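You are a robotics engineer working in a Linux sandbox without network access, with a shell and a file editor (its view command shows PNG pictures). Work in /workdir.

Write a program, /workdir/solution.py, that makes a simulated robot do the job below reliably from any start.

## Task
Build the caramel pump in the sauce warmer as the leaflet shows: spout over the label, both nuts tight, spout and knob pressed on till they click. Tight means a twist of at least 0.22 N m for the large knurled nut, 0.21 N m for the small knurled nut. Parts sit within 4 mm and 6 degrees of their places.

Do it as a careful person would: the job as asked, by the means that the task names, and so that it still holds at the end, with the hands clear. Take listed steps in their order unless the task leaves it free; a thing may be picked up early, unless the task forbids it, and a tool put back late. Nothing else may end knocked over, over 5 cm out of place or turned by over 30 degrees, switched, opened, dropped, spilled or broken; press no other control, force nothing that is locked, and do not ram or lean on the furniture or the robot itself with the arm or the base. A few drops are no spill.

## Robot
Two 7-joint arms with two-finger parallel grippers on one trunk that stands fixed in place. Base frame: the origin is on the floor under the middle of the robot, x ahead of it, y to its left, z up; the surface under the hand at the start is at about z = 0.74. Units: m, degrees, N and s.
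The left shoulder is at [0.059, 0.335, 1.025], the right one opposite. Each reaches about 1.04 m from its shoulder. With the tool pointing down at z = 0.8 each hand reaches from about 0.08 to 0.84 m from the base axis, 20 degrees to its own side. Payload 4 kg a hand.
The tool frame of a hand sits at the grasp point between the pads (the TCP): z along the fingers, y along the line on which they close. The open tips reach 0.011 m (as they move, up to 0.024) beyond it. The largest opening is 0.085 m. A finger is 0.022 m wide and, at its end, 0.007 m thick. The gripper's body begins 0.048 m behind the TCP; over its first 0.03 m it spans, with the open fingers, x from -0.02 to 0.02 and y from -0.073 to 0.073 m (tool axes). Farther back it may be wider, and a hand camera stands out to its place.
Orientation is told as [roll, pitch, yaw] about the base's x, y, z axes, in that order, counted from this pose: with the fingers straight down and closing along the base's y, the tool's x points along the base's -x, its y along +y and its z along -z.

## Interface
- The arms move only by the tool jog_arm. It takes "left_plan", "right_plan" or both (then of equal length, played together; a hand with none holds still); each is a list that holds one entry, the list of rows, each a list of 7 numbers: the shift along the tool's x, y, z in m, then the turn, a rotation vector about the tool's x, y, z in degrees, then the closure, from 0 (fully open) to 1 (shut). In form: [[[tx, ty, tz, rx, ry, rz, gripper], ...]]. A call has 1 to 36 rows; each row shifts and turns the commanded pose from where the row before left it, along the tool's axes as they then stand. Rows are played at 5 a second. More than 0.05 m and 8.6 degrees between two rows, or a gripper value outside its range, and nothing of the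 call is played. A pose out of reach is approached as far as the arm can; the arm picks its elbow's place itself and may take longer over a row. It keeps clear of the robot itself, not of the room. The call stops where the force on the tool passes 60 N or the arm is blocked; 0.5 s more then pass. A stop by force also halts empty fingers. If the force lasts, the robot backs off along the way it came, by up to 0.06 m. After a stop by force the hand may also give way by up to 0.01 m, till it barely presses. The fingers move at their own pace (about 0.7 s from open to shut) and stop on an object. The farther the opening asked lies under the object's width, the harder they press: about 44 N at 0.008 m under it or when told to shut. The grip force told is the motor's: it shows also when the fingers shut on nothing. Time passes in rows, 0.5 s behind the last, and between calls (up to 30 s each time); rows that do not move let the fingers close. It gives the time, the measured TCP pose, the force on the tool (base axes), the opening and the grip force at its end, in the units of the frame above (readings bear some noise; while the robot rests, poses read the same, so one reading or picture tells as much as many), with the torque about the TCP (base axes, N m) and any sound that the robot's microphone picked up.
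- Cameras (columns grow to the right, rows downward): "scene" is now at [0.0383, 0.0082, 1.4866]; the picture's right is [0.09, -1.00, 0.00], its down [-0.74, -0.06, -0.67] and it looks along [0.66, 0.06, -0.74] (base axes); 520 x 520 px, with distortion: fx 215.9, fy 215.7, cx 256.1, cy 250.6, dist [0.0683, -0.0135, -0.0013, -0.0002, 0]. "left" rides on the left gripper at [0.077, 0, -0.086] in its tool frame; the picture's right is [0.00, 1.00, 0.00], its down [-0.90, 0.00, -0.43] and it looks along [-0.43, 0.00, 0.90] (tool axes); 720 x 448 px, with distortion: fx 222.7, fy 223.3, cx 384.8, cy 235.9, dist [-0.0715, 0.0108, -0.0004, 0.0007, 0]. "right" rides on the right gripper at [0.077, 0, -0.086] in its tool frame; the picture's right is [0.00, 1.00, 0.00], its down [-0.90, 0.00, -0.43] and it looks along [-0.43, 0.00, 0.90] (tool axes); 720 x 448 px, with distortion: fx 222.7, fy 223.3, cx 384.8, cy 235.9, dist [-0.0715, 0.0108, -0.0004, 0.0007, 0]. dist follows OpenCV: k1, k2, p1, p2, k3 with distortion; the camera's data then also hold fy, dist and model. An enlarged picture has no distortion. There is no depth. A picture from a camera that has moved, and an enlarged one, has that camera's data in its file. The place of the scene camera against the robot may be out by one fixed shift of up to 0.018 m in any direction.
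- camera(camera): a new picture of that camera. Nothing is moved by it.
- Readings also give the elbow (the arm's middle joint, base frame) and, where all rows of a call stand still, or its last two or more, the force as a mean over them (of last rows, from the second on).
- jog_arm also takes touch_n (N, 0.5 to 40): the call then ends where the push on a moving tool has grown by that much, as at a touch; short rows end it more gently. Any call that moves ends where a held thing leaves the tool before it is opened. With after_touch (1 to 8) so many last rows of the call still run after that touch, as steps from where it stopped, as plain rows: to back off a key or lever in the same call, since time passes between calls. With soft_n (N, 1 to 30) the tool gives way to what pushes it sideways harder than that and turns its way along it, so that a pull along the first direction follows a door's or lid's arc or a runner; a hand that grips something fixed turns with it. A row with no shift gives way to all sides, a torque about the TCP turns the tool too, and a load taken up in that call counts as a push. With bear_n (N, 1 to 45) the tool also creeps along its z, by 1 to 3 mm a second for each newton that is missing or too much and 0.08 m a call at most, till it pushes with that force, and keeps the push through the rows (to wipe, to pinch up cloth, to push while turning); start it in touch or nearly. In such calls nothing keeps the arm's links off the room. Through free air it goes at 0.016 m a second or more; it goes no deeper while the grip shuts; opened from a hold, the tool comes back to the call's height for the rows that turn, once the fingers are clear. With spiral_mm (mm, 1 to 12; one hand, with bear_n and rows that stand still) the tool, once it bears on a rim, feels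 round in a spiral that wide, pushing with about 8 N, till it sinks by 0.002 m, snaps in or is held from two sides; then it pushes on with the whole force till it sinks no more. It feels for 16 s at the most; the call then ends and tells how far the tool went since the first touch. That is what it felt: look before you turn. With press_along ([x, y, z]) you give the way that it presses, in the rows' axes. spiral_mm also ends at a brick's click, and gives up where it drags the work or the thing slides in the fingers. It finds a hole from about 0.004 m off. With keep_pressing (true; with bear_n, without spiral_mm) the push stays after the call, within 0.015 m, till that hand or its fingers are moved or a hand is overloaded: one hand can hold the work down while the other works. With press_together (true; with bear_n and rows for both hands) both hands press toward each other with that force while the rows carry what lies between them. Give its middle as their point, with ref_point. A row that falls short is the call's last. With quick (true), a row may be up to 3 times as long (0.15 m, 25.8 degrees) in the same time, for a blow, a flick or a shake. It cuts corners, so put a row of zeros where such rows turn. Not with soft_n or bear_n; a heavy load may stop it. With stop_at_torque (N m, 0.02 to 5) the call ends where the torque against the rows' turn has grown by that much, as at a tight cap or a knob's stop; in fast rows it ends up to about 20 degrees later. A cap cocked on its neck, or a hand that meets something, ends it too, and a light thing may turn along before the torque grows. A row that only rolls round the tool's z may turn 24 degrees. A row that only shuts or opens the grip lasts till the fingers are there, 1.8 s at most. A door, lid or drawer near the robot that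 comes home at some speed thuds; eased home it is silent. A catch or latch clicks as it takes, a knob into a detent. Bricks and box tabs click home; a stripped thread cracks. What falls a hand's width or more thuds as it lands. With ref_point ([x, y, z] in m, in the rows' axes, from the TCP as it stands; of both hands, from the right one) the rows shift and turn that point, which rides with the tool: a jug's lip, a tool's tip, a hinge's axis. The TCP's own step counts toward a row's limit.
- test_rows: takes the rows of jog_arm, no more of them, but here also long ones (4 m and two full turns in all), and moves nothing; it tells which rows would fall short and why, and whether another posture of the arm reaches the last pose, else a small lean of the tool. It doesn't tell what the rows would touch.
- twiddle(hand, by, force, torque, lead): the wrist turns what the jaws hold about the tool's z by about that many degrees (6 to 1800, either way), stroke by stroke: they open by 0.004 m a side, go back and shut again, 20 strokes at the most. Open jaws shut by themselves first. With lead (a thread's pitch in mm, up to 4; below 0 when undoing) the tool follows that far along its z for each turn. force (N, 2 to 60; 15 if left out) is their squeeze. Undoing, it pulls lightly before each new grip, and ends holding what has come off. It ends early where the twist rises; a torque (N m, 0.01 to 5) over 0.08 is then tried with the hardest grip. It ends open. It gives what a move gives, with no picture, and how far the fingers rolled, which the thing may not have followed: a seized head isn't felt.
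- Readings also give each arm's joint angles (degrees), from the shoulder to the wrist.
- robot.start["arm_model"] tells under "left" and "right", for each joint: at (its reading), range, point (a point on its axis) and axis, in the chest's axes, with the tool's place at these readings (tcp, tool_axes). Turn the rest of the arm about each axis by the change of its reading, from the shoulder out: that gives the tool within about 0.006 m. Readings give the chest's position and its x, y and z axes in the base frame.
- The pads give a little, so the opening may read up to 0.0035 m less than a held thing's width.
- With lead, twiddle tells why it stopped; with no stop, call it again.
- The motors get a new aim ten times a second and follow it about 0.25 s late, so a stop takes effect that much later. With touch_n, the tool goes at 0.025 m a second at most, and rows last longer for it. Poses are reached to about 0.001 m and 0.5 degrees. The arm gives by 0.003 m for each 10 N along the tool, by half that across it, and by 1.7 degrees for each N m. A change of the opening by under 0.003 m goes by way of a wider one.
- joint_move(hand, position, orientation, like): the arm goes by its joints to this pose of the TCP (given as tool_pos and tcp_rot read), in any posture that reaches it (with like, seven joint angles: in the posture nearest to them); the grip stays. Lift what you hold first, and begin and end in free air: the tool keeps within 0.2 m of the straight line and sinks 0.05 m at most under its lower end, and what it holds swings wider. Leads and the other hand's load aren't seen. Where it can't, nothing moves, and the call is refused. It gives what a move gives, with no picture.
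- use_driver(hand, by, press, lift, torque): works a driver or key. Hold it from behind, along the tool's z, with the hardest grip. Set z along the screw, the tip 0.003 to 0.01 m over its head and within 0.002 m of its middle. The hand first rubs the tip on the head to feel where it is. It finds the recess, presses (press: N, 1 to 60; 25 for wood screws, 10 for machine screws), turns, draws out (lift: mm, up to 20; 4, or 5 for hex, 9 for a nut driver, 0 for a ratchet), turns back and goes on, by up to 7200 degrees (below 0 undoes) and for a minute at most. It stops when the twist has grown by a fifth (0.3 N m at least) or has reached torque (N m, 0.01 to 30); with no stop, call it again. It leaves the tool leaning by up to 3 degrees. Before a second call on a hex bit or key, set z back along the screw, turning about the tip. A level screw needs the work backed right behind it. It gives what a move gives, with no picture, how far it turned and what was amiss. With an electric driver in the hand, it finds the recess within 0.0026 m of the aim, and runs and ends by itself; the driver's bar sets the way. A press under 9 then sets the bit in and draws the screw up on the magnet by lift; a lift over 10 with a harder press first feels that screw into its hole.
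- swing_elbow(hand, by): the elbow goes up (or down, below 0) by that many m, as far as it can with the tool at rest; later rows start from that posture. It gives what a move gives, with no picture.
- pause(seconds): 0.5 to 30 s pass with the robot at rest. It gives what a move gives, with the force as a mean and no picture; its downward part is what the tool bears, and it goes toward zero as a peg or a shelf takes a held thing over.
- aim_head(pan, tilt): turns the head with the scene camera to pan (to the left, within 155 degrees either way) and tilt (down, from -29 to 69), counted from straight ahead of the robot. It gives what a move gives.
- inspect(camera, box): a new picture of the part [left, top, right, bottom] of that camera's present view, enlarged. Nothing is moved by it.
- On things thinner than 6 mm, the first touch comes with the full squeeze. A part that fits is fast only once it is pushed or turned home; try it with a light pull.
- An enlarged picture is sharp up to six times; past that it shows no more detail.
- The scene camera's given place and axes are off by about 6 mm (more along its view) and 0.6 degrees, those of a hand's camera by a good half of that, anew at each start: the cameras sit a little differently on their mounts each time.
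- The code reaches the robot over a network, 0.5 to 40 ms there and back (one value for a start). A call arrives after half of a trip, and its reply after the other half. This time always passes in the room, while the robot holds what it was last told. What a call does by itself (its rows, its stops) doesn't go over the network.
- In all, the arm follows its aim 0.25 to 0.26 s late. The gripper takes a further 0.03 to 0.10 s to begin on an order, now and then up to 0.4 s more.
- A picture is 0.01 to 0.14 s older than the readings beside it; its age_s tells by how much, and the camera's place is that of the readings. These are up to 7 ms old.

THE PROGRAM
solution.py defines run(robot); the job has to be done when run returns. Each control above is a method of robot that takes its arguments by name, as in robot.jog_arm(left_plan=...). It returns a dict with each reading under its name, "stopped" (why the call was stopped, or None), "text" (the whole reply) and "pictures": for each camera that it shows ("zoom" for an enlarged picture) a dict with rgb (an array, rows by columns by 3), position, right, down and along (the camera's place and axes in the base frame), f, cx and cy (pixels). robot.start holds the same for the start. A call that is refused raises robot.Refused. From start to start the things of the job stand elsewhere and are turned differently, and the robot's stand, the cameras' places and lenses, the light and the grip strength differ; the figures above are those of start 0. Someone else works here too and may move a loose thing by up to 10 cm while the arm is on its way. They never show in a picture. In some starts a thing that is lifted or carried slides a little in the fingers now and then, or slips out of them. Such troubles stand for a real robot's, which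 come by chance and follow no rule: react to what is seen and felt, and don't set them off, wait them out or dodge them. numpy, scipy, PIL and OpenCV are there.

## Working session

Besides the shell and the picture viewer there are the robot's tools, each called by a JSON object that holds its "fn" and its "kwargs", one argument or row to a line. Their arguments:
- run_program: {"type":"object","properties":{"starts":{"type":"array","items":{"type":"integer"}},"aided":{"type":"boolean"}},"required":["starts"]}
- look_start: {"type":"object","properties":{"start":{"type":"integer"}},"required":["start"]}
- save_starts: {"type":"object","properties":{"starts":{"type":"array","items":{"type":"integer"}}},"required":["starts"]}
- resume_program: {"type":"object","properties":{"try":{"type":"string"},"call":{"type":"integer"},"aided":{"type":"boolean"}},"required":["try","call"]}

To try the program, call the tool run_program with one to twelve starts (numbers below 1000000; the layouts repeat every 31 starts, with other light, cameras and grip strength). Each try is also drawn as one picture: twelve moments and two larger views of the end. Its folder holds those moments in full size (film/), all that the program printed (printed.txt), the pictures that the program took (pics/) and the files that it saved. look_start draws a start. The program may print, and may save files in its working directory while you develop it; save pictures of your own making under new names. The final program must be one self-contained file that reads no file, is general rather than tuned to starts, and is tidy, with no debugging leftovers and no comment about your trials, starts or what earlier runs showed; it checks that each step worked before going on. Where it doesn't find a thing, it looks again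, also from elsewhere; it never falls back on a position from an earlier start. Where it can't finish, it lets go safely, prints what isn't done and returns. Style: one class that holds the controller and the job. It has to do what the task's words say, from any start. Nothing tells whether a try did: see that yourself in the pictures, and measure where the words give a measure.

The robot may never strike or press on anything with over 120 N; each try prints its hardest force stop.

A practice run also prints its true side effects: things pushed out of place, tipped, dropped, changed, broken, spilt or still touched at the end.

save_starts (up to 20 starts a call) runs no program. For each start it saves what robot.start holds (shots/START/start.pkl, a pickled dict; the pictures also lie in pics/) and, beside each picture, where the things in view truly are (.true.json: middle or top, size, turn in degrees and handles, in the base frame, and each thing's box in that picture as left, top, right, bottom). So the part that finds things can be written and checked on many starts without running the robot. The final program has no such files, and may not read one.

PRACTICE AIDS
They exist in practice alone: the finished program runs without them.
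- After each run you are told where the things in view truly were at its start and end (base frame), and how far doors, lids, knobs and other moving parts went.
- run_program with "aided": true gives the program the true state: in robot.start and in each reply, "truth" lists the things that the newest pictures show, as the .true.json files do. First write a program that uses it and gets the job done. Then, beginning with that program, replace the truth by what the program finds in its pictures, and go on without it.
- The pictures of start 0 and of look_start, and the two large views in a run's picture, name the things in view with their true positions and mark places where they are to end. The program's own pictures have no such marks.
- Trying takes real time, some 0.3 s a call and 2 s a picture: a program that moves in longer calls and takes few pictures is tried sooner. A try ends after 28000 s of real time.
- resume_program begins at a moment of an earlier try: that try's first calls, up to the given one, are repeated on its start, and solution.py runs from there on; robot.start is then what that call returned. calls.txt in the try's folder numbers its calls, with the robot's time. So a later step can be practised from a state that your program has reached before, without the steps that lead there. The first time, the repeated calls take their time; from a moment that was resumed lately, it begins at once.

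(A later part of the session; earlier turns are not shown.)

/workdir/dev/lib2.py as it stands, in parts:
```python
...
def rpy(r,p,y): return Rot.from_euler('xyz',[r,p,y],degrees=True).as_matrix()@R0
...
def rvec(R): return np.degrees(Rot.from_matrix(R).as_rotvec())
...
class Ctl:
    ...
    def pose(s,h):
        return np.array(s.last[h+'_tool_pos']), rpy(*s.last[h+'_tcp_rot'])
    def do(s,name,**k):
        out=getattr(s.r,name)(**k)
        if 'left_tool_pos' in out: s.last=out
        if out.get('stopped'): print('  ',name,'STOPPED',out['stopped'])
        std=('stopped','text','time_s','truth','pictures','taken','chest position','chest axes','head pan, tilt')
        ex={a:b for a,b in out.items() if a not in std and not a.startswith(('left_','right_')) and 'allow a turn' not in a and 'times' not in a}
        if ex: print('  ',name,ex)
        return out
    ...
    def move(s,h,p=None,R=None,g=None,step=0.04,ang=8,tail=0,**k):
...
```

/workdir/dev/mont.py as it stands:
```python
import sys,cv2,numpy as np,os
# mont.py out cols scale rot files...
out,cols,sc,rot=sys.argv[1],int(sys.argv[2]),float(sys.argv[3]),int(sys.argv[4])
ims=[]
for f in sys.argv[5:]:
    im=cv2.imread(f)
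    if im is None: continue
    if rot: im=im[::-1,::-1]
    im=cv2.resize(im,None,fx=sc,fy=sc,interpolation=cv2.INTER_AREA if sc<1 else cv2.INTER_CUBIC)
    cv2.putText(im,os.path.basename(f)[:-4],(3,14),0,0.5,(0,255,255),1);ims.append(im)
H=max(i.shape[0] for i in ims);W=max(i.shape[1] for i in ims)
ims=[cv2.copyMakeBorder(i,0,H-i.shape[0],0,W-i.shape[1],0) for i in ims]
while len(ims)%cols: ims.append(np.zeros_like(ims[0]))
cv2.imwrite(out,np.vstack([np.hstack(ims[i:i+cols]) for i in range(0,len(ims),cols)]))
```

```bash
cd /workdir; cut -c1-210 runs/010_start0/log.txt | head -24; cd runs/010_start0;  python3 ../../dev/mont.py ../../v/a.png 3 0.75 0 h_well.png h_body.png s_body.png h_large.png h_spring.png h_plunger.png h_cover.png h_small.png s_cover.png
```

```text
  truth {'name': 'sauce well', 'centre': [0.406, 0.068, 0.787], 'size': [0.056, 0.13, 0.094], 'yaw': -169.0, 'tilt': 0, 'foot_top_z': [0.74, 0.834]}
sauce well closed 13.3 [0.4063, 0.068, 0.8314] [0.0, 0.0, 101.2] F [-0.15, 0.05, 0.16] T [0.02, 0.01, 0.02] w 0.0559 43.2
   short left [-1.2572 -3.6945 -2.7   ] [-0.0001  0.1    -0.3   ]
   short left [1.3138 1.3476 3.7   ] [ 0.0008 -0.1     0.18  ]
   short left [ 1.0742 -0.3956  3.9   ] [-0.0001  0.02    0.18  ]
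down 27.7 [0.6112, 0.0401, 0.8434] [0.0, 0.0, -179.6] F [-1.6, 0.1, 3.9] T [0.05, 0.09, 0.05] w 0.0559 43.7
   err [ 1.1428 -0.1945  0.    ]
   short left [ 0.6  1.2 -5.5] [ 0.0007 -0.1     0.    ]
  truth {'name': 'pump body', 'centre': [0.546, 0.436, 0.796], 'size': [0.048, 0.122, 0.113], 'yaw': -117.0, 'tilt': 0, 'foot_top_z': [0.74, 0.853]}
   short left [0.5518 3.8117 1.57  ] [-0.091  -0.1781 -0.1   ]
pump body closed 45.6 [0.5712, 0.4225, 0.8592] [-0.2, 0.0, 153.3] F [0.23, -0.09, 0.07] T [-0.02, 0.02, -0.03] w 0.033 43.8
   short left [ 0.5518 -5.2883 -1.2   ] [ 0.2127 -0.1968 -0.1201]
   jog_arm STOPPED stopped in row 4 (left hand): the force on the tool changed by as much as was asked; the commanded pose now lies on the row's line, as far along as the tool got
   jog_arm {'stopped in row 4 (left hand)': "the force on the tool changed by as much as was asked; the commanded pose now lies on the row's line, as far along as the tool got"}
down 55.0 [0.6408, 0.0405, 0.9635] [-0.2, 0.1, -179.5] F [-0.2, 0.2, -2.3] T [0.01, -0.08, 0.04] w 0.033 43.3
   err [ 2.2178  1.088  89.3   ]
  truth {'name': 'pump body', 'centre': [0.606, 0.04, 0.856], 'size': [0.048, 0.122, 0.113], 'yaw': -90.0, 'tilt': 49, 'foot_top_z': [0.772, 0.939]}
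   short left [-5.6  0.3  0.2] [-0.1016  0.1992  0.0991]
  truth {'name': 'large valve ball', 'centre': [0.453, -0.092, 0.749], 'size': [0.018, 0.018, 0.018], 'yaw': 60.0, 'tilt': 0, 'foot_top_z': [0.74, 0.758]}
large valve ball closed 74.8 [0.4532, -0.0913, 0.7671] [0.0, -0.2, -90.0] F [0.31, -0.17, -0.06] T [-0.01, 0.03, 0.0] w 0.018 43.8
   short right [-2.9  2.5  3.5] [ 0.     -0.1     0.0003]
   short right [ 3.1 -0.4 10.7] [ 0.5982 -0.7016 -0.3012]
   short right [ 3.58 -0.22  7.16] [ 0.3803 -0.0599  0.0605]
   short right [ 3.06 -0.44  7.34] [ 0.4998 -0.2604 -0.1005]
```

View /workdir/v/a.png

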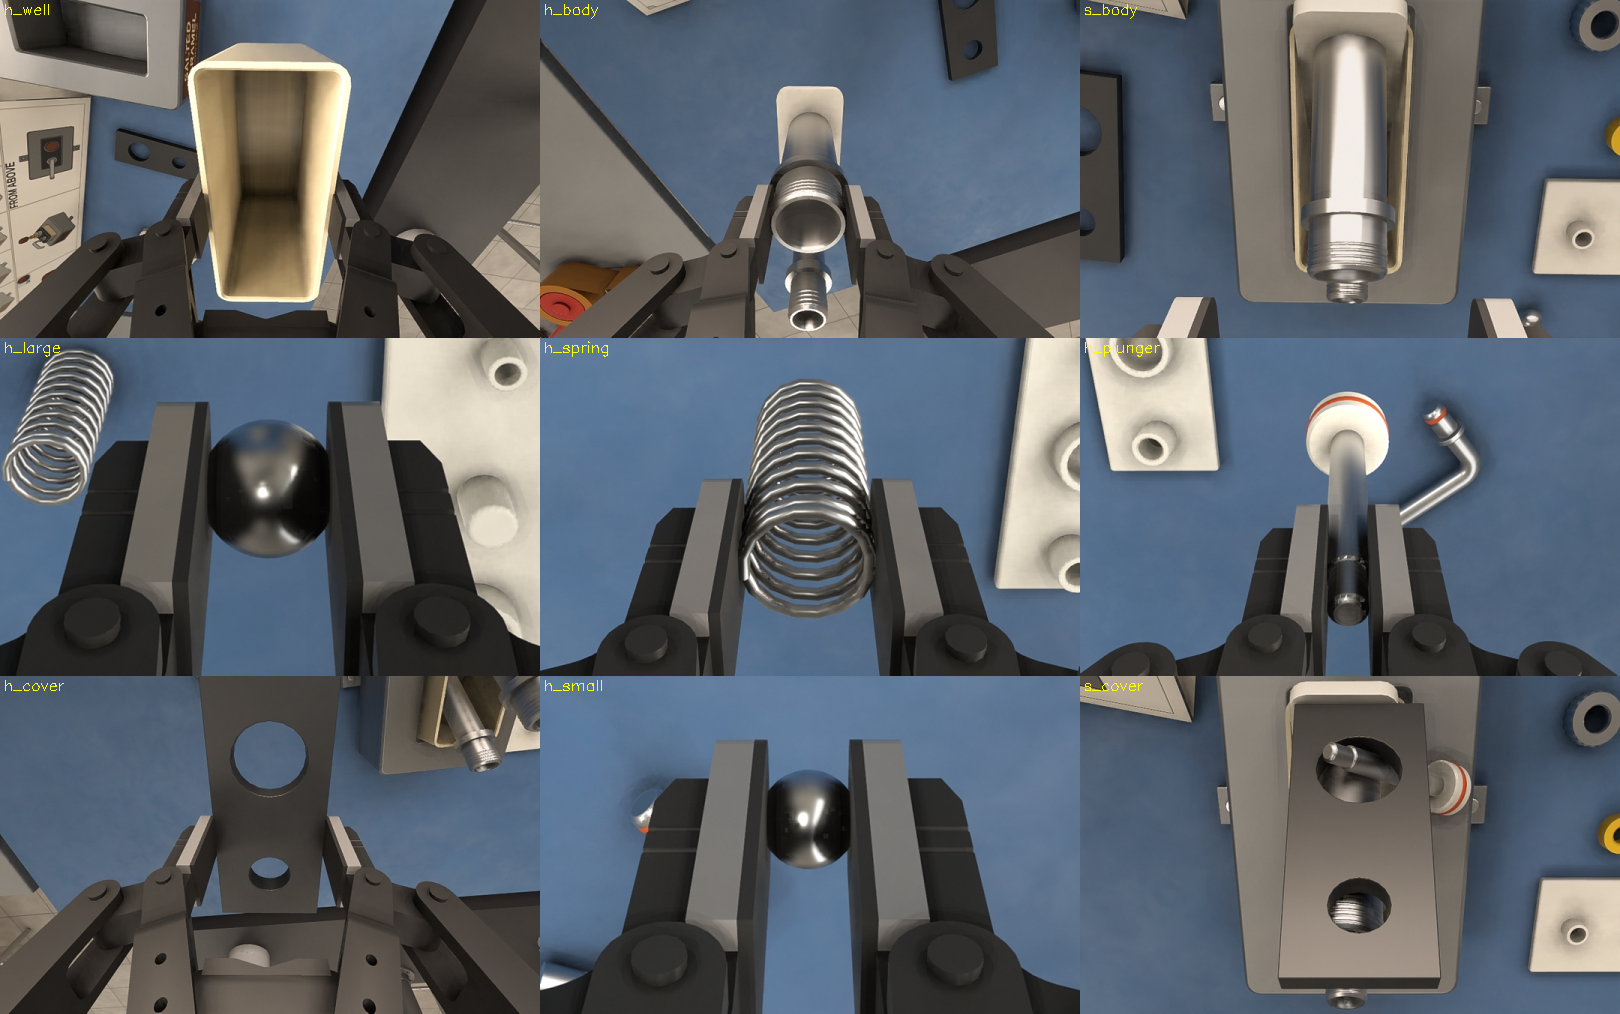

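```bash
cd /workdir; ls; ls dev runs; wc -l dev/*.py solution.py
```

```text
dev
pics
runs
shots
solution.py
start0
tab.py
tab2.py
v
dev:
ba0.py
ba1.py
ba2.py
geo.py
lib0.py
lib1.py
lib2.py
lib3.py
mont.py
mount0.npy
side.py
side2.py
side3.py

runs:
002_start1
004_start0
005_start0
006_start0
007_start12
007_start14
007_start15
007_start16
007_start17
007_start2
007_start25
007_start29
007_start8
008_start0
009_start0
010_start0
   38 dev/ba0.py
   37 dev/ba1.py
   23 dev/ba2.py
   50 dev/geo.py
   39 dev/lib0.py
   22 dev/lib1.py
   84 dev/lib2.py
   28 dev/lib3.py
   14 dev/mont.py
   16 dev/side.py
   27 dev/side2.py
   29 dev/side3.py
  151 solution.py
  558 total
```

```bash
cd /workdir; cat dev/lib2.py dev/lib3.py; cat dev/geo.py
```

```text
import numpy as np, cv2, pickle, time, sys
from scipy.spatial.transform import Rotation as Rot
np.set_printoptions(suppress=True,linewidth=160,precision=4)
R0=np.diag([-1.,1.,-1.])
def rpy(r,p,y): return Rot.from_euler('xyz',[r,p,y],degrees=True).as_matrix()@R0
def rot(v): return Rot.from_rotvec(np.radians(v)).as_matrix()
def rvec(R): return np.degrees(Rot.from_matrix(R).as_rotvec())
def ext(w): return 0.011-0.0435+np.sqrt(0.0571**2-(w/2-0.0055)**2)
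def project(pic,P):
    d=np.atleast_2d(P)-np.array(pic['position'])
    x=d@np.array(pic['right']);y=d@np.array(pic['down']);z=d@np.array(pic['along'])
    x=x/z;y=y/z
    if pic.get('dist') is not None:
        k1,k2,p1,p2,k3=pic['dist'];r2=x*x+y*y;f=1+k1*r2+k2*r2*r2+k3*r2**3
        x,y=x*f+2*p1*x*y+p2*(r2+2*x*x),y*f+p1*(r2+2*y*y)+2*p2*x*y
    return np.stack([pic['f']*x+pic['cx'],pic.get('fy',pic['f'])*y+pic['cy']],-1)
class Ctl:
    def __init__(s,robot):
        s.r=robot; s.last=robot.start
        if 'left_tool_pos' not in s.last: s.do('pause',seconds=0.5)
        s.g={h:(0. if s.last[h+'_finger_force']<3 else 1.) for h in('left','right')}
        for h in s.g:
            if s.g[h]==0: s.g[h]=float(np.clip(1-s.last[h+'_opening']/0.085,0,1))
        s.aim={h:s.pose(h) for h in s.g}
        s.base={}
    def pose(s,h):
        return np.array(s.last[h+'_tool_pos']), rpy(*s.last[h+'_tcp_rot'])
    def do(s,name,**k):
        out=getattr(s.r,name)(**k)
        if 'left_tool_pos' in out: s.last=out
        if out.get('stopped'): print('  ',name,'STOPPED',out['stopped'])
        std=('stopped','text','time_s','truth','pictures','taken','chest position','chest axes','head pan, tilt')
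        ex={a:b for a,b in out.items() if a not in std and not a.startswith(('left_','right_')) and 'allow a turn' not in a and 'times' not in a}
        if ex: print('  ',name,ex)
        return out
    def show(s,h,tag=''):
        o=s.last;print(tag,o['time_s'],o[h+'_tool_pos'],o[h+'_tcp_rot'],'F',o.get(h+'_mean force',o[h+'_wrist_force']),'T',o[h+'_wrist_torque'],'w',o[h+'_opening'],o[h+'_finger_force'])
    def move(s,h,p=None,R=None,g=None,step=0.04,ang=8,tail=0,**k):
        p0,Ra=s.aim[h]
        if R is None: R=Ra
        p=p0 if p is None else np.array(p,float)
        if g is not None: s.g[h]=g
        rv=rvec(Ra.T@R)
        n=int(max(1,np.ceil(np.linalg.norm(p-p0)/step),np.ceil(np.linalg.norm(rv)/ang)))
        rows=[];Q=Ra
        for i in range(n):
            rows.append([*map(float,Q.T@(p-p0)/n),*map(float,rv/n),float(s.g[h])]);Q=Q@rot(rv/n)
        rows+=[[0,0,0,0,0,0,float(s.g[h])]]*tail
        for i in range(0,len(rows),36):
            out=s.do('jog_arm',**{h+'_plan':[rows[i:i+36]]},**k)
            if out['stopped']: break
        q,Q=s.pose(h)
        s.aim[h]=(p,R)
        if out['stopped'] or 'bear_n' in k or np.linalg.norm(q-p)>0.004 or np.linalg.norm(rvec(Q.T@R))>1.5:
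            if not out['stopped'] and 'bear_n' not in k: print('   short',h,(q-p)*1e3,rvec(Q@R.T))
            s.aim[h]=(q,Q)
        return out
    def fine(s,h,p,R=None,tol=0.0005,n=4):
        p=np.array(p,float)
        if R is None: R=s.aim[h][1]
        s.move(h,p,R,tail=1)
        for i in range(n):
            q,Q=s.pose(h)
            if np.linalg.norm((p-q)[:2])<tol and np.linalg.norm(rvec(R@Q.T))<0.4: break
            s.move(h,s.aim[h][0]+(p-q)*.8,rot(rvec(R@Q.T)*.8)@s.aim[h][1],tail=1)
    def rel(s,h,d,**k): return s.move(h,s.aim[h][0]+d,**k)
    def grip(s,h,w):
        return s.move(h,g=float(np.clip(1-w/0.085,0,1)))
    def shot(c,h,P,size,name):
        if h not in c.base: c.base[h]=c.do('camera',camera=h)['pictures'][h]
        p,R=c.pose(h);a=np.radians(25.5)
        pic=dict(c.base[h],position=p+R@[0.077,0,-0.086],right=R@[0,1,0],down=R@[-np.cos(a),0,-np.sin(a)],along=R@[-np.sin(a),0,np.cos(a)])
        uv=project(pic,P)[0]
        d=(np.array(P)-pic['position'])@pic['along']
        w=min(358,max(60,size*pic['f']/d*0.5));hh=w*0.625
        u=np.clip(uv[0],w+1,719-w);v=np.clip(uv[1],hh,448-hh)
        o=c.do('inspect',camera=h,box=[int(u-w),int(max(0,v-hh)),int(u+w),int(min(448,v+hh))])
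        z=o['pictures']['zoom'];z['hand']=h;z['tool']={k:c.pose(k) for k in c.g};z['truth']=o.get('truth')
        pickle.dump(z,open(name+'.pkl','wb'));cv2.imwrite(name+'.png',z['rgb'][:,:,::-1])
        return z
    def look(c,h,P,R,dist,lead=0.0):
        a=np.radians(25.5-lead)
        cam=np.array(P)-R@np.array([-np.sin(a),0,np.cos(a)])*dist
        c.move(h,cam-R@np.array([0.077,0,-0.086]),R,tail=2)
def truth(c,h,name,near=None):
    o=c.do('camera',camera=h);l=[t for t in o['truth'] if t['name']==name]
    if not l:
        o=c.do('camera',camera='scene');l=[t for t in o['truth'] if t['name']==name]
    if near is not None: l.sort(key=lambda t:np.linalg.norm(np.array(t['centre'])-near))
    print('  truth',l[0] if l else None)
    return (np.array(l[0]['centre']),l[0]['yaw']) if l else (None,None)
def sync(c,h): c.aim[h]=c.pose(h)
def pick(c,h,name,P,Rf,w,z,off=lambda y:0,up=1.0):
    c.move(h,[P[0]-.03,P[1],0.97],Rf(None));sync(c,h)
    P,y=truth(c,h,name,P);R=Rf(y);P=P+off(y)
    p=np.array([P[0],P[1],z])-R[:,2]*(ext(w)-0.008)
    c.move(h,p+[0,0,0.1],R,g=max(0,1-(w+0.018)/0.085));sync(c,h)
    c.fine(h,p+[0,0,0.025],R);c.fine(h,p,R,tol=0.0006)
    c.grip(h,0);c.show(h,name+' closed');G=c.pose(h)
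    c.move(h,[p[0],p[1],up]);sync(c,h)
    return P,y,G
def place(c,h,P,y,G,Q,turn,hover,**k):
    R=rot([0,0,turn])@G[1];p=np.array(Q)+rot([0,0,turn])@(G[0]-P)
    c.move(h,[p[0],p[1],max(c.pose(h)[0][2],p[2]+hover+0.01)],R);sync(c,h)
    c.fine(h,p+[0,0,hover],R,tol=0.0004,n=6)
    c.move(h,c.aim[h][0]-[0,0,hover+0.004],step=0.005,touch_n=6);c.show(h,'down')
    print('   err',(c.pose(h)[0]-p)*1e3)
    return p,R
def leave(c,h,w):
    c.grip(h,w+0.014);c.rel(h,[0,0,0.1]);sync(c,h)
W=np.array([0.61,0.04,0]);BIG=W+[0.028,0,0];SM=W-[0.036,0,0]
Z=np.array([0,0,1.])
import pickle,glob,cv2,numpy as np
from scipy.spatial.transform import Rotation as Rot
from scipy.optimize import least_squares
def axes(v):
    M=np.stack([v['right'],v['down'],v['along']],1);return Rot.from_matrix(M).as_matrix()
class View:
    def __init__(s,v,mount=np.zeros(6)):
        s.v=v;s.img=cv2.GaussianBlur(v['rgb'].astype(np.float32),(0,0),0.7);s.A=axes(v);s.set(mount)
    def set(s,c):
        s.p=s.v['position']+s.A@c[:3]*1e-3;s.R=s.A@Rot.from_rotvec(np.radians(c[3:6])).as_matrix()
    def proj(s,X):
        d=(X-s.p)@s.R;return s.v['f']*d[...,:2]/d[...,2:]+[s.v['cx'],s.v['cy']]
    def back(s,uv,z):
        d=s.R@np.r_[(np.array(uv)-[s.v['cx'],s.v['cy']])/s.v['f'],1];return s.p+d*(z-s.p[2])/d[2]
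    def sample(s,uv):
        return cv2.remap(s.img,uv[...,0].astype(np.float32),uv[...,1].astype(np.float32),cv2.INTER_LINEAR,borderMode=cv2.BORDER_REPLICATE)
    def plane(s,O,U,V,w,h,res):
        a=(np.arange(int(w/res))+.5)*res-w/2;b=(np.arange(int(h/res))+.5)*res-h/2
        X=np.array(O)+a[None,:,None]*np.array(U)-b[:,None,None]*np.array(V)
        uv=s.proj(X).astype(np.float32)
        return cv2.remap(s.v['rgb'],uv[...,0],uv[...,1],cv2.INTER_CUBIC)
    def search(s,X,T,O,w,first=0.3):
        u=s.proj(X);t=s.proj(X+T*1e-4)-u;t/=np.linalg.norm(t,axis=1,keepdims=True)
        n=np.c_[t[:,1],-t[:,0]];n*=np.sign(np.sum(n*(s.proj(X+O*1e-4)-u),1))[:,None]
        k=np.arange(-w,w+.01,.5)
        pr=sum(s.sample(u[:,None]+k[None,:,None]*n[:,None]+j*t[:,None]) for j in (-2,-1,0,1,2))/5
        g=np.linalg.norm(pr[:,2:]-pr[:,:-2],axis=2);k=k[1:-1]
        pk=(g[:,1:-1]>=g[:,:-2])&(g[:,1:-1]>g[:,2:])&(g[:,1:-1]>np.maximum(3,first*g.max(1))[:,None])
        i=pk.argmax(1)+1;r=np.arange(len(i));a,b,c=g[r,i-1],g[r,i],g[r,i+1]
        off=k[i]+.25*(a-c)/(a-2*b+c-1e-6)
        H,W=s.img.shape[:2]
        ok=pk.any(1)&(u[:,0]>w+2)&(u[:,0]<W-w-3)&(u[:,1]>w+2)&(u[:,1]<H-w-3)
        return u+n*off[:,None],n,ok
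def rect(a,b,cut,sign,n=20):
    X=[];T=[];O=[]
    for d,h,l in (((1,0),a,b),((-1,0),a,b),((0,1),b,a),((0,-1),b,a)):
        d=np.array([*d,0.]);t=np.array([-d[1],d[0],0])
        for q in np.linspace(-l+cut,l-cut,n): X.append(d*h+t*q);T.append(t);O.append(d*sign)
    return np.array(X),np.array(T),np.array(O)
def circ(r,z,sign,n=48):
    a=np.arange(n)*2*np.pi/n;d=np.c_[np.cos(a),np.sin(a),0*a]
    return d*r+[0,0,z],np.c_[-np.sin(a),np.cos(a),0*a],d*sign
def Rz(a): return Rot.from_euler('z',a,degrees=True).as_matrix()
def grid(im,w,h,res,step=0.01,x0=0,y0=0):
    im=im.copy()
    for i in range(-40,41):
        x=int(round((i*step+w/2)/res-.5));y=int(round((h/2-i*step)/res-.5))
        ov=im.copy();cv2.line(ov,(x,0),(x,9999),(0,255,0),1);cv2.line(ov,(0,y),(9999,y),(0,255,0),1);im=cv2.addWeighted(ov,.3,im,.7,0)
        cv2.putText(im,f'{i*step*1e3+x0:.0f}',(x+1,10),0,.35,(255,255,0),1);cv2.putText(im,f'{i*step*1e3+y0:.0f}',(0,y-1),0,.35,(255,255,0),1)
    return im
```

```bash
cd /workdir; tail -42 solution.py; cat dev/mont.py; cat tab2.py; ls shots/0 shots/0/pics; cat shots/0/pics/*scene*.true.json | head -c 3000
```

```text
    c.grip(h,w+0.014);c.rel(h,[0,0,0.1]);sync(c,h)
W=np.array([0.61,0.04,0]);BIG=W+[0.028,0,0];SM=W-[0.036,0,0]
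Z=np.array([0,0,1.])
def run(robot):
    sys.stdout=open('log.txt','w',buffering=1)
    c=Ctl(robot)
    T={}
    for t in robot.start['truth']:
        T[t['name']+('2' if t['name'] in T else '')]=np.array(t['centre'])
    h='left'
    P,y,G=pick(c,h,'sauce well',T['sauce well'],lambda y:rpy(0,0,101 if y is None else y+270),0.056,0.82)
    c.shot(h,c.pose(h)[0]+[0,0,-0.04],0.3,'h_well')
    place(c,h,P,y,G,W+Z*0.799,180-(y+270),0.075);leave(c,h,0.056)
    c.move(h,[0.5,0.3,1.0],rpy(0,0,120));sync(c,h)
    P,y,G=pick(c,h,'pump body',T['pump body'],lambda y:rpy(0,0,153 if y is None else y+270),0.034,0.844,off=lambda y:rot([0,0,y+90])@[0.028,0,0],up=1.02)
    c.shot(h,c.pose(h)[0]+[0,0,-0.06],0.3,'h_body')
    c.move(h,[0.55,0.1,1.02]);sync(c,h)
    place(c,h,P,y,G,BIG+Z*0.811,-(y+90),0.098);leave(c,h,0.034)
    c.shot(h,W+Z*0.86,0.25,'s_body');truth(c,h,'pump body')
    c.move(h,[0.45,0.3,1.05]);sync(c,h)
    h='right';R=rpy(0,0,-90)
    c.move(h,[0.5,-0.2,1.0],R);sync(c,h)
    for n,w,z,Q in (('large valve ball',0.018,0.7495,BIG+Z*0.879),('small valve ball',0.013,0.749,SM+Z*0.876)):
        P,y,G=pick(c,h,n,T[n],lambda y:R,w,z,up=0.93)
        c.shot(h,c.pose(h)[0]+[0,0,-0.015],0.06,'h_'+n[:5])
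        place(c,h,P,y,G,Q,0,0.01);leave(c,h,w);truth(c,h,n)
        c.look(h,Q,R,0.2,25.5);c.shot(h,Q,0.06,'s_'+n[:5])
    P,y,G=pick(c,h,'pump spring',T['pump spring'],lambda y:R,0.024,0.788,up=0.97)
    c.shot(h,c.pose(h)[0]+[0,0,-0.03],0.1,'h_spring')
    place(c,h,P,y,G,BIG+Z*0.862,0,0.04);leave(c,h,0.024);truth(c,h,'pump spring')
    c.look(h,BIG+Z*0.86,R,0.2,22);c.shot(h,BIG+Z*0.86,0.06,'s_spring')
    P,y,G=pick(c,h,'pump plunger',T['pump plunger'],lambda y:R,0.01,0.81,up=1.0)
    c.shot(h,c.pose(h)[0]+[0,0,-0.04],0.13,'h_plunger')
    place(c,h,P,y,G,BIG+Z*0.875,0,0.045);leave(c,h,0.01);truth(c,h,'pump plunger')
    c.look(h,BIG+Z*0.88,R,0.2,0);c.shot(h,BIG+Z*0.88,0.15,'s_plunger')
    c.move(h,[0.5,-0.3,1.05]);sync(c,h)
    h='left'
    P,y,G=pick(c,h,'pump cover',T['pump cover'],lambda y:rpy(0,0,173 if y is None else y+270),0.056,0.7495,off=lambda y:rot([0,0,y+90])@[-0.012,0,0],up=0.98)
    c.shot(h,c.pose(h)[0]+[0,0,-0.015],0.25,'h_cover')
    place(c,h,P,y,G,W+[-0.012,0,0.851],-(y+90),0.09);leave(c,h,0.056);truth(c,h,'pump cover')
    c.shot(h,W+Z*0.86,0.25,'s_cover')
    c.move(h,[0.45,0.35,1.05]);sync(c,h)
import sys,cv2,numpy as np,os
# mont.py out cols scale rot files...
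out,cols,sc,rot=sys.argv[1],int(sys.argv[2]),float(sys.argv[3]),int(sys.argv[4])
ims=[]
for f in sys.argv[5:]:
    im=cv2.imread(f)
    if im is None: continue
    if rot: im=im[::-1,::-1]
    im=cv2.resize(im,None,fx=sc,fy=sc,interpolation=cv2.INTER_AREA if sc<1 else cv2.INTER_CUBIC)
    cv2.putText(im,os.path.basename(f)[:-4],(3,14),0,0.5,(0,255,255),1);ims.append(im)
H=max(i.shape[0] for i in ims);W=max(i.shape[1] for i in ims)
ims=[cv2.copyMakeBorder(i,0,H-i.shape[0],0,W-i.shape[1],0) for i in ims]
while len(ims)%cols: ims.append(np.zeros_like(ims[0]))
cv2.imwrite(out,np.vstack([np.hstack(ims[i:i+cols]) for i in range(0,len(ims),cols)]))
import json,glob,pickle,sys,collections
by=collections.defaultdict(list)
for s in list(range(31)):
    th={}
    for c in ['scene','left','right']:
        try: d=json.load(open(f'shots/{s}/pics/000_{c}.true.json'))
        except: continue
        for t in d['things']:
            th[(t['name'],tuple(t['centre']))]=t
    for k,t in th.items(): by[t['name']].append((s,t))
for n,l in by.items():
    print('==',n,l[0][1]['size'])
    print('  '+' | '.join(f"{s}:{t['centre'][0]:.2f},{t['centre'][1]:.2f},{t['centre'][2]:.3f},{t['yaw']:.0f}"+(f",T{t['tilt']}" if t['tilt'] else '') for s,t in l))
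shots/0:
pics
start.pkl

shots/0/pics:
000_left.json
000_left.png
000_left.true.json
000_right.json
000_right.png
000_right.true.json
000_scene.json
000_scene.png
000_scene.true.json
{"time_s": 0.0, "things": [{"name": "sauce well", "centre": [0.406, 0.068, 0.787], "size": [0.056, 0.13, 0.094], "yaw": -169.0, "tilt": 0, "foot_top_z": [0.74, 0.834], "box": [231, 290, 271, 321]}, {"name": "pump body", "centre": [0.546, 0.436, 0.796], "size": [0.048, 0.122, 0.113], "yaw": -117.0, "tilt": 0, "foot_top_z": [0.74, 0.853], "box": [147, 250, 181, 287]}, {"name": "large valve ball", "centre": [0.453, -0.092, 0.749], "size": [0.018, 0.018, 0.018], "yaw": 60.0, "tilt": 0, "foot_top_z": [0.74, 0.758], "box": [293, 300, 298, 305]}, {"name": "small valve ball", "centre": [0.747, -0.206, 0.746], "size": [0.013, 0.013, 0.013], "yaw": -148.0, "tilt": 0, "foot_top_z": [0.74, 0.753]}, {"name": "pump spring", "centre": [0.391, -0.178, 0.767], "size": [0.024, 0.023, 0.055], "yaw": -170.0, "tilt": 0, "foot_top_z": [0.74, 0.795], "box": [317, 312, 327, 325]}, {"name": "pump plunger", "centre": [0.642, -0.25, 0.784], "size": [0.025, 0.025, 0.088], "yaw": 129.0, "tilt": 0, "foot_top_z": [0.74, 0.828], "box": [328, 253, 337, 269]}, {"name": "pump cover", "centre": [0.564, 0.218, 0.745], "size": [0.056, 0.13, 0.01], "yaw": -97.0, "tilt": 0, "foot_top_z": [0.74, 0.75], "box": [208, 261, 230, 289]}, {"name": "portion collar", "centre": [0.739, -0.046, 0.746], "size": [0.024, 0.024, 0.012], "yaw": -73.0, "tilt": 0, "foot_top_z": [0.74, 0.752], "box": [280, 244, 285, 250]}, {"name": "portion collar", "centre": [0.591, -0.137, 0.746], "size": [0.024, 0.024, 0.012], "yaw": -7.0, "tilt": 0, "foot_top_z": [0.74, 0.752], "box": [302, 270, 308, 277]}, {"name": "large knurled nut", "centre": [0.859, -0.206,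 0.749], "size": [0.044, 0.042, 0.018], "yaw": -64.0, "tilt": 0, "foot_top_z": [0.74, 0.758], "box": [311, 226, 320, 235]}, {"name": "small knurled nut", "centre": [0.661, -0.106, 0.749], "size": [0.031, 0.029, 0.018], "yaw": -123.0, "tilt": 0, "foot_top_z": [0.74, 0.758], "box": [293, 256, 300, 264]}, {"name": "pump spout", "centre": [0.683, -0.363, 0.749], "size": [0.021, 0.1, 0.065], "yaw": 128.0, "tilt": 97, "foot_top_z": [0.735, 0.764], "box": [344, 251, 368, 267]}, {"name": "brown pump knob", "centre": [0.818, -0.102, 0.752], "size": [0.038, 0.038, 0.024], "yaw": 34.0, "tilt": 0, "foot_top_z": [0.74, 0.764], "box": [290, 231, 299, 239]}, {"name": "drying board", "centre": [0.525, -0.225, 0.753], "size": [0.27, 0.07, 0.027], "yaw": -90.0, "tilt": 0, "foot_top_z": [0.74, 0.767], "box": [293, 279, 368, 300]}]}
```

View /workdir/start0/pics/000_scene.png

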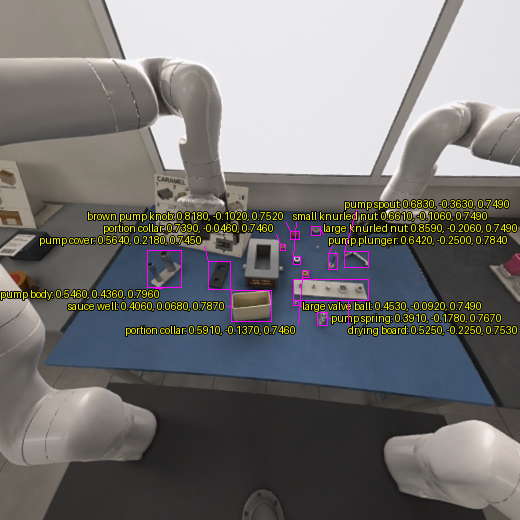

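View /workdir/start0/pics/000_left.png

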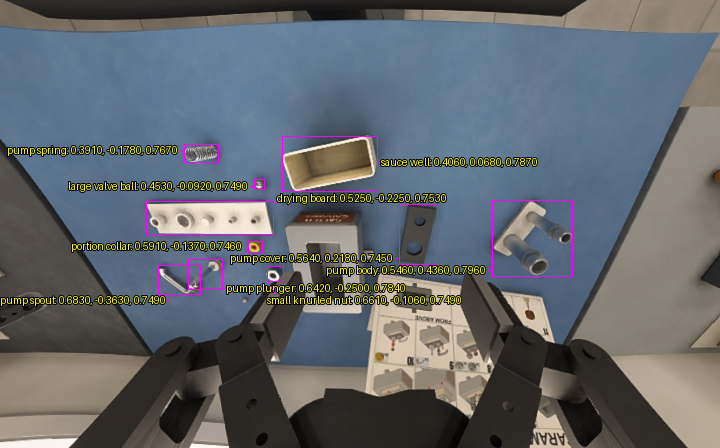

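```bash
cd /workdir; cut -c1-150 runs/010_start0/calls.txt | head -70; head -40 runs/010_start0/log.txt
```

```text
1 3.2 s jog_arm
2 3.2 s camera
3 4.1 s jog_arm
4 5.2 s jog_arm
5 6.2 s jog_arm
6 7.1 s jog_arm
7 8.0 s jog_arm
8 8.9 s jog_arm
9 9.8 s jog_arm
10 10.8 s jog_arm
11 11.7 s jog_arm
12 13.3 s jog_arm
13 14.8 s jog_arm
14 14.8 s camera
15 14.8 s inspect
16 17.4 s jog_arm
17 18.5 s jog_arm
18 19.4 s jog_arm
19 20.4 s jog_arm
20 21.3 s jog_arm
21 22.2 s jog_arm
22 23.1 s jog_arm
23 24.0 s jog_arm
24 27.7 s jog_arm
25 29.1 s jog_arm
26 30.2 s jog_arm
27 32.4 s jog_arm
28 34.1 s jog_arm
29 34.1 s camera
30 35.1 s jog_arm
31 36.2 s jog_arm
32 37.1 s jog_arm
33 38.0 s jog_arm
34 38.9 s jog_arm
35 39.9 s jog_arm
36 40.8 s jog_arm
37 41.7 s jog_arm
38 42.6 s jog_arm
39 43.5 s jog_arm
40 44.4 s jog_arm
41 45.6 s jog_arm
42 47.1 s jog_arm
43 47.1 s inspect
44 49.3 s jog_arm
45 50.6 s jog_arm
46 51.7 s jog_arm
47 52.6 s jog_arm
48 53.6 s jog_arm
49 55.0 s jog_arm
50 55.9 s jog_arm
51 58.5 s jog_arm
52 58.5 s inspect
53 58.6 s camera
54 61.7 s jog_arm
55 64.6 s jog_arm
56 65.9 s jog_arm
57 65.9 s camera
58 67.1 s jog_arm
59 68.2 s jog_arm
60 69.1 s jog_arm
61 70.0 s jog_arm
62 70.9 s jog_arm
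63 71.8 s jog_arm
64 72.8 s jog_arm
65 73.7 s jog_arm
66 74.8 s jog_arm
67 76.5 s jog_arm
68 76.5 s camera
69 76.5 s inspect
70 78.5 s jog_arm
  truth {'name': 'sauce well', 'centre': [0.406, 0.068, 0.787], 'size': [0.056, 0.13, 0.094], 'yaw': -169.0, 'tilt': 0, 'foot_top_z': [0.74, 0.834]}
sauce well closed 13.3 [0.4063, 0.068, 0.8314] [0.0, 0.0, 101.2] F [-0.15, 0.05, 0.16] T [0.02, 0.01, 0.02] w 0.0559 43.2
   short left [-1.2572 -3.6945 -2.7   ] [-0.0001  0.1    -0.3   ]
   short left [1.3138 1.3476 3.7   ] [ 0.0008 -0.1     0.18  ]
   short left [ 1.0742 -0.3956  3.9   ] [-0.0001  0.02    0.18  ]
down 27.7 [0.6112, 0.0401, 0.8434] [0.0, 0.0, -179.6] F [-1.6, 0.1, 3.9] T [0.05, 0.09, 0.05] w 0.0559 43.7
   err [ 1.1428 -0.1945  0.    ]
   short left [ 0.6  1.2 -5.5] [ 0.0007 -0.1     0.    ]
  truth {'name': 'pump body', 'centre': [0.546, 0.436, 0.796], 'size': [0.048, 0.122, 0.113], 'yaw': -117.0, 'tilt': 0, 'foot_top_z': [0.74, 0.853]}
   short left [0.5518 3.8117 1.57  ] [-0.091  -0.1781 -0.1   ]
pump body closed 45.6 [0.5712, 0.4225, 0.8592] [-0.2, 0.0, 153.3] F [0.23, -0.09, 0.07] T [-0.02, 0.02, -0.03] w 0.033 43.8
   short left [ 0.5518 -5.2883 -1.2   ] [ 0.2127 -0.1968 -0.1201]
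   jog_arm STOPPED stopped in row 4 (left hand): the force on the tool changed by as much as was asked; the commanded pose now lies on the row's line, as far along as the tool got
   jog_arm {'stopped in row 4 (left hand)': "the force on the tool changed by as much as was asked; the commanded pose now lies on the row's line, as far along as the tool got"}
down 55.0 [0.6408, 0.0405, 0.9635] [-0.2, 0.1, -179.5] F [-0.2, 0.2, -2.3] T [0.01, -0.08, 0.04] w 0.033 43.3
   err [ 2.2178  1.088  89.3   ]
  truth {'name': 'pump body', 'centre': [0.606, 0.04, 0.856], 'size': [0.048, 0.122, 0.113], 'yaw': -90.0, 'tilt': 49, 'foot_top_z': [0.772, 0.939]}
   short left [-5.6  0.3  0.2] [-0.1016  0.1992  0.0991]
  truth {'name': 'large valve ball', 'centre': [0.453, -0.092, 0.749], 'size': [0.018, 0.018, 0.018], 'yaw': 60.0, 'tilt': 0, 'foot_top_z': [0.74, 0.758]}
large valve ball closed 74.8 [0.4532, -0.0913, 0.7671] [0.0, -0.2, -90.0] F [0.31, -0.17, -0.06] T [-0.01, 0.03, 0.0] w 0.018 43.8
   short right [-2.9  2.5  3.5] [ 0.     -0.1     0.0003]
   short right [ 3.1 -0.4 10.7] [ 0.5982 -0.7016 -0.3012]
   short right [ 3.58 -0.22  7.16] [ 0.3803 -0.0599  0.0605]
   short right [ 3.06 -0.44  7.34] [ 0.4998 -0.2604 -0.1005]
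   short right [ 2.82 -0.5   7.26] [ 0.479  -0.5408 -0.1813]
   jog_arm STOPPED stopped in row 2 (right hand): the arm was blocked (hand on something outside); the commanded pose is now the measured one
   jog_arm {'stops so far': 1, 'stopped in row 2 (right hand)': 'the arm was blocked (hand on something outside); the commanded pose is now the measured one'}
   jog_arm {'stops so far': 1}
   short right [ 3.32 -0.92  7.02] [ 0.5191 -0.501  -0.1209]
   jog_arm {'stops so far': 1}
   short right [ 3.26 -0.76  7.12] [ 0.3789 -0.5806 -0.1606]
   jog_arm STOPPED stopped in row 3 (right hand): the force on the tool changed by as much as was asked; the commanded pose now lies on the row's line, as far along as the tool got
   jog_arm {'stops so far': 1, 'stopped in row 3 (right hand)': "the force on the tool changed by as much as was asked; the commanded pose now lies on the row's line, as far along as the tool got"}
down 86.4 [0.6426, 0.0396, 0.9164] [1.0, 0.5, -90.3] F [1.6, -0.2, 2.4] T [-0.02, 0.0, 0.03] w 0.018 43.3
   err [ 4.4 -1.1 19.3]
   jog_arm {'stops so far': 1}
   jog_arm {'right hand out of reach, approached as far as the arm can': 'row 3 (row 3: joint 4 at its end (1 is at the shoulder); short by 0.023 m and 0.0 degrees)', 'stops so far': 1}
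   short right [ -2.8   0.7 -25. ] [ 0.1995 -0.101  -0.001 ]
  truth {'name': 'large valve ball', 'centre': [0.668, 0.034, 0.871], 'size': [0.018, 0.018, 0.018], 'yaw': 130.0, 'tilt': 140, 'foot_top_z': [0.856, 0.885]}
   jog_arm {'stops so far': 1}
```

```bash
cd /workdir; cat > dev/t1.py <<'EOF'
def run(robot):
    sys.stdout=open('log.txt','w',buffering=1)
    c=Ctl(robot);h='right'
    c.move(h,[0.55,-0.3,1.05],rpy(0,0,-90))
    def rows(d,n,tail=1,**k):
        p0,R=c.pose(h)
        o=c.do('jog_arm',**{h+'_plan':[[[*(np.array(d)/n),0,0,0,0]]*n+[[0,0,0,0,0,0,0]]*tail]},**k)
        p,Q=c.pose(h)
        print(d,n,k,'err',(R.T@(p-p0)-d)*1e3,rvec(R.T@Q),'abs',p*1e3,o['time_s'])
    for rep in range(3):
        rows([0,0,0.1],20);rows([0,0,-0.1],20)
    for rep in range(3):
        rows([0,0,0.1],3);rows([0,0,-0.1],3)
    for rep in range(3):
        rows([0,0,0.1],20,touch_n=6);rows([0,0,-0.1],20,touch_n=6)
    for rep in range(3):
        rows([0.2,0,0],5);rows([-0.2,0,0],5)
    for rep in range(3):
        rows([0,0,0.02],4);rows([0,0,-0.02],4)
    for rep in range(10):
        rows([0,0,0.005],1)
    for rep in range(10):
        rows([0.0003,0,0],1)
    for rep in range(10):
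        rows([0,0,0.00001],1)
EOF
cat dev/lib2.py dev/t1.py > solution.py
```

```text
(no output)
```

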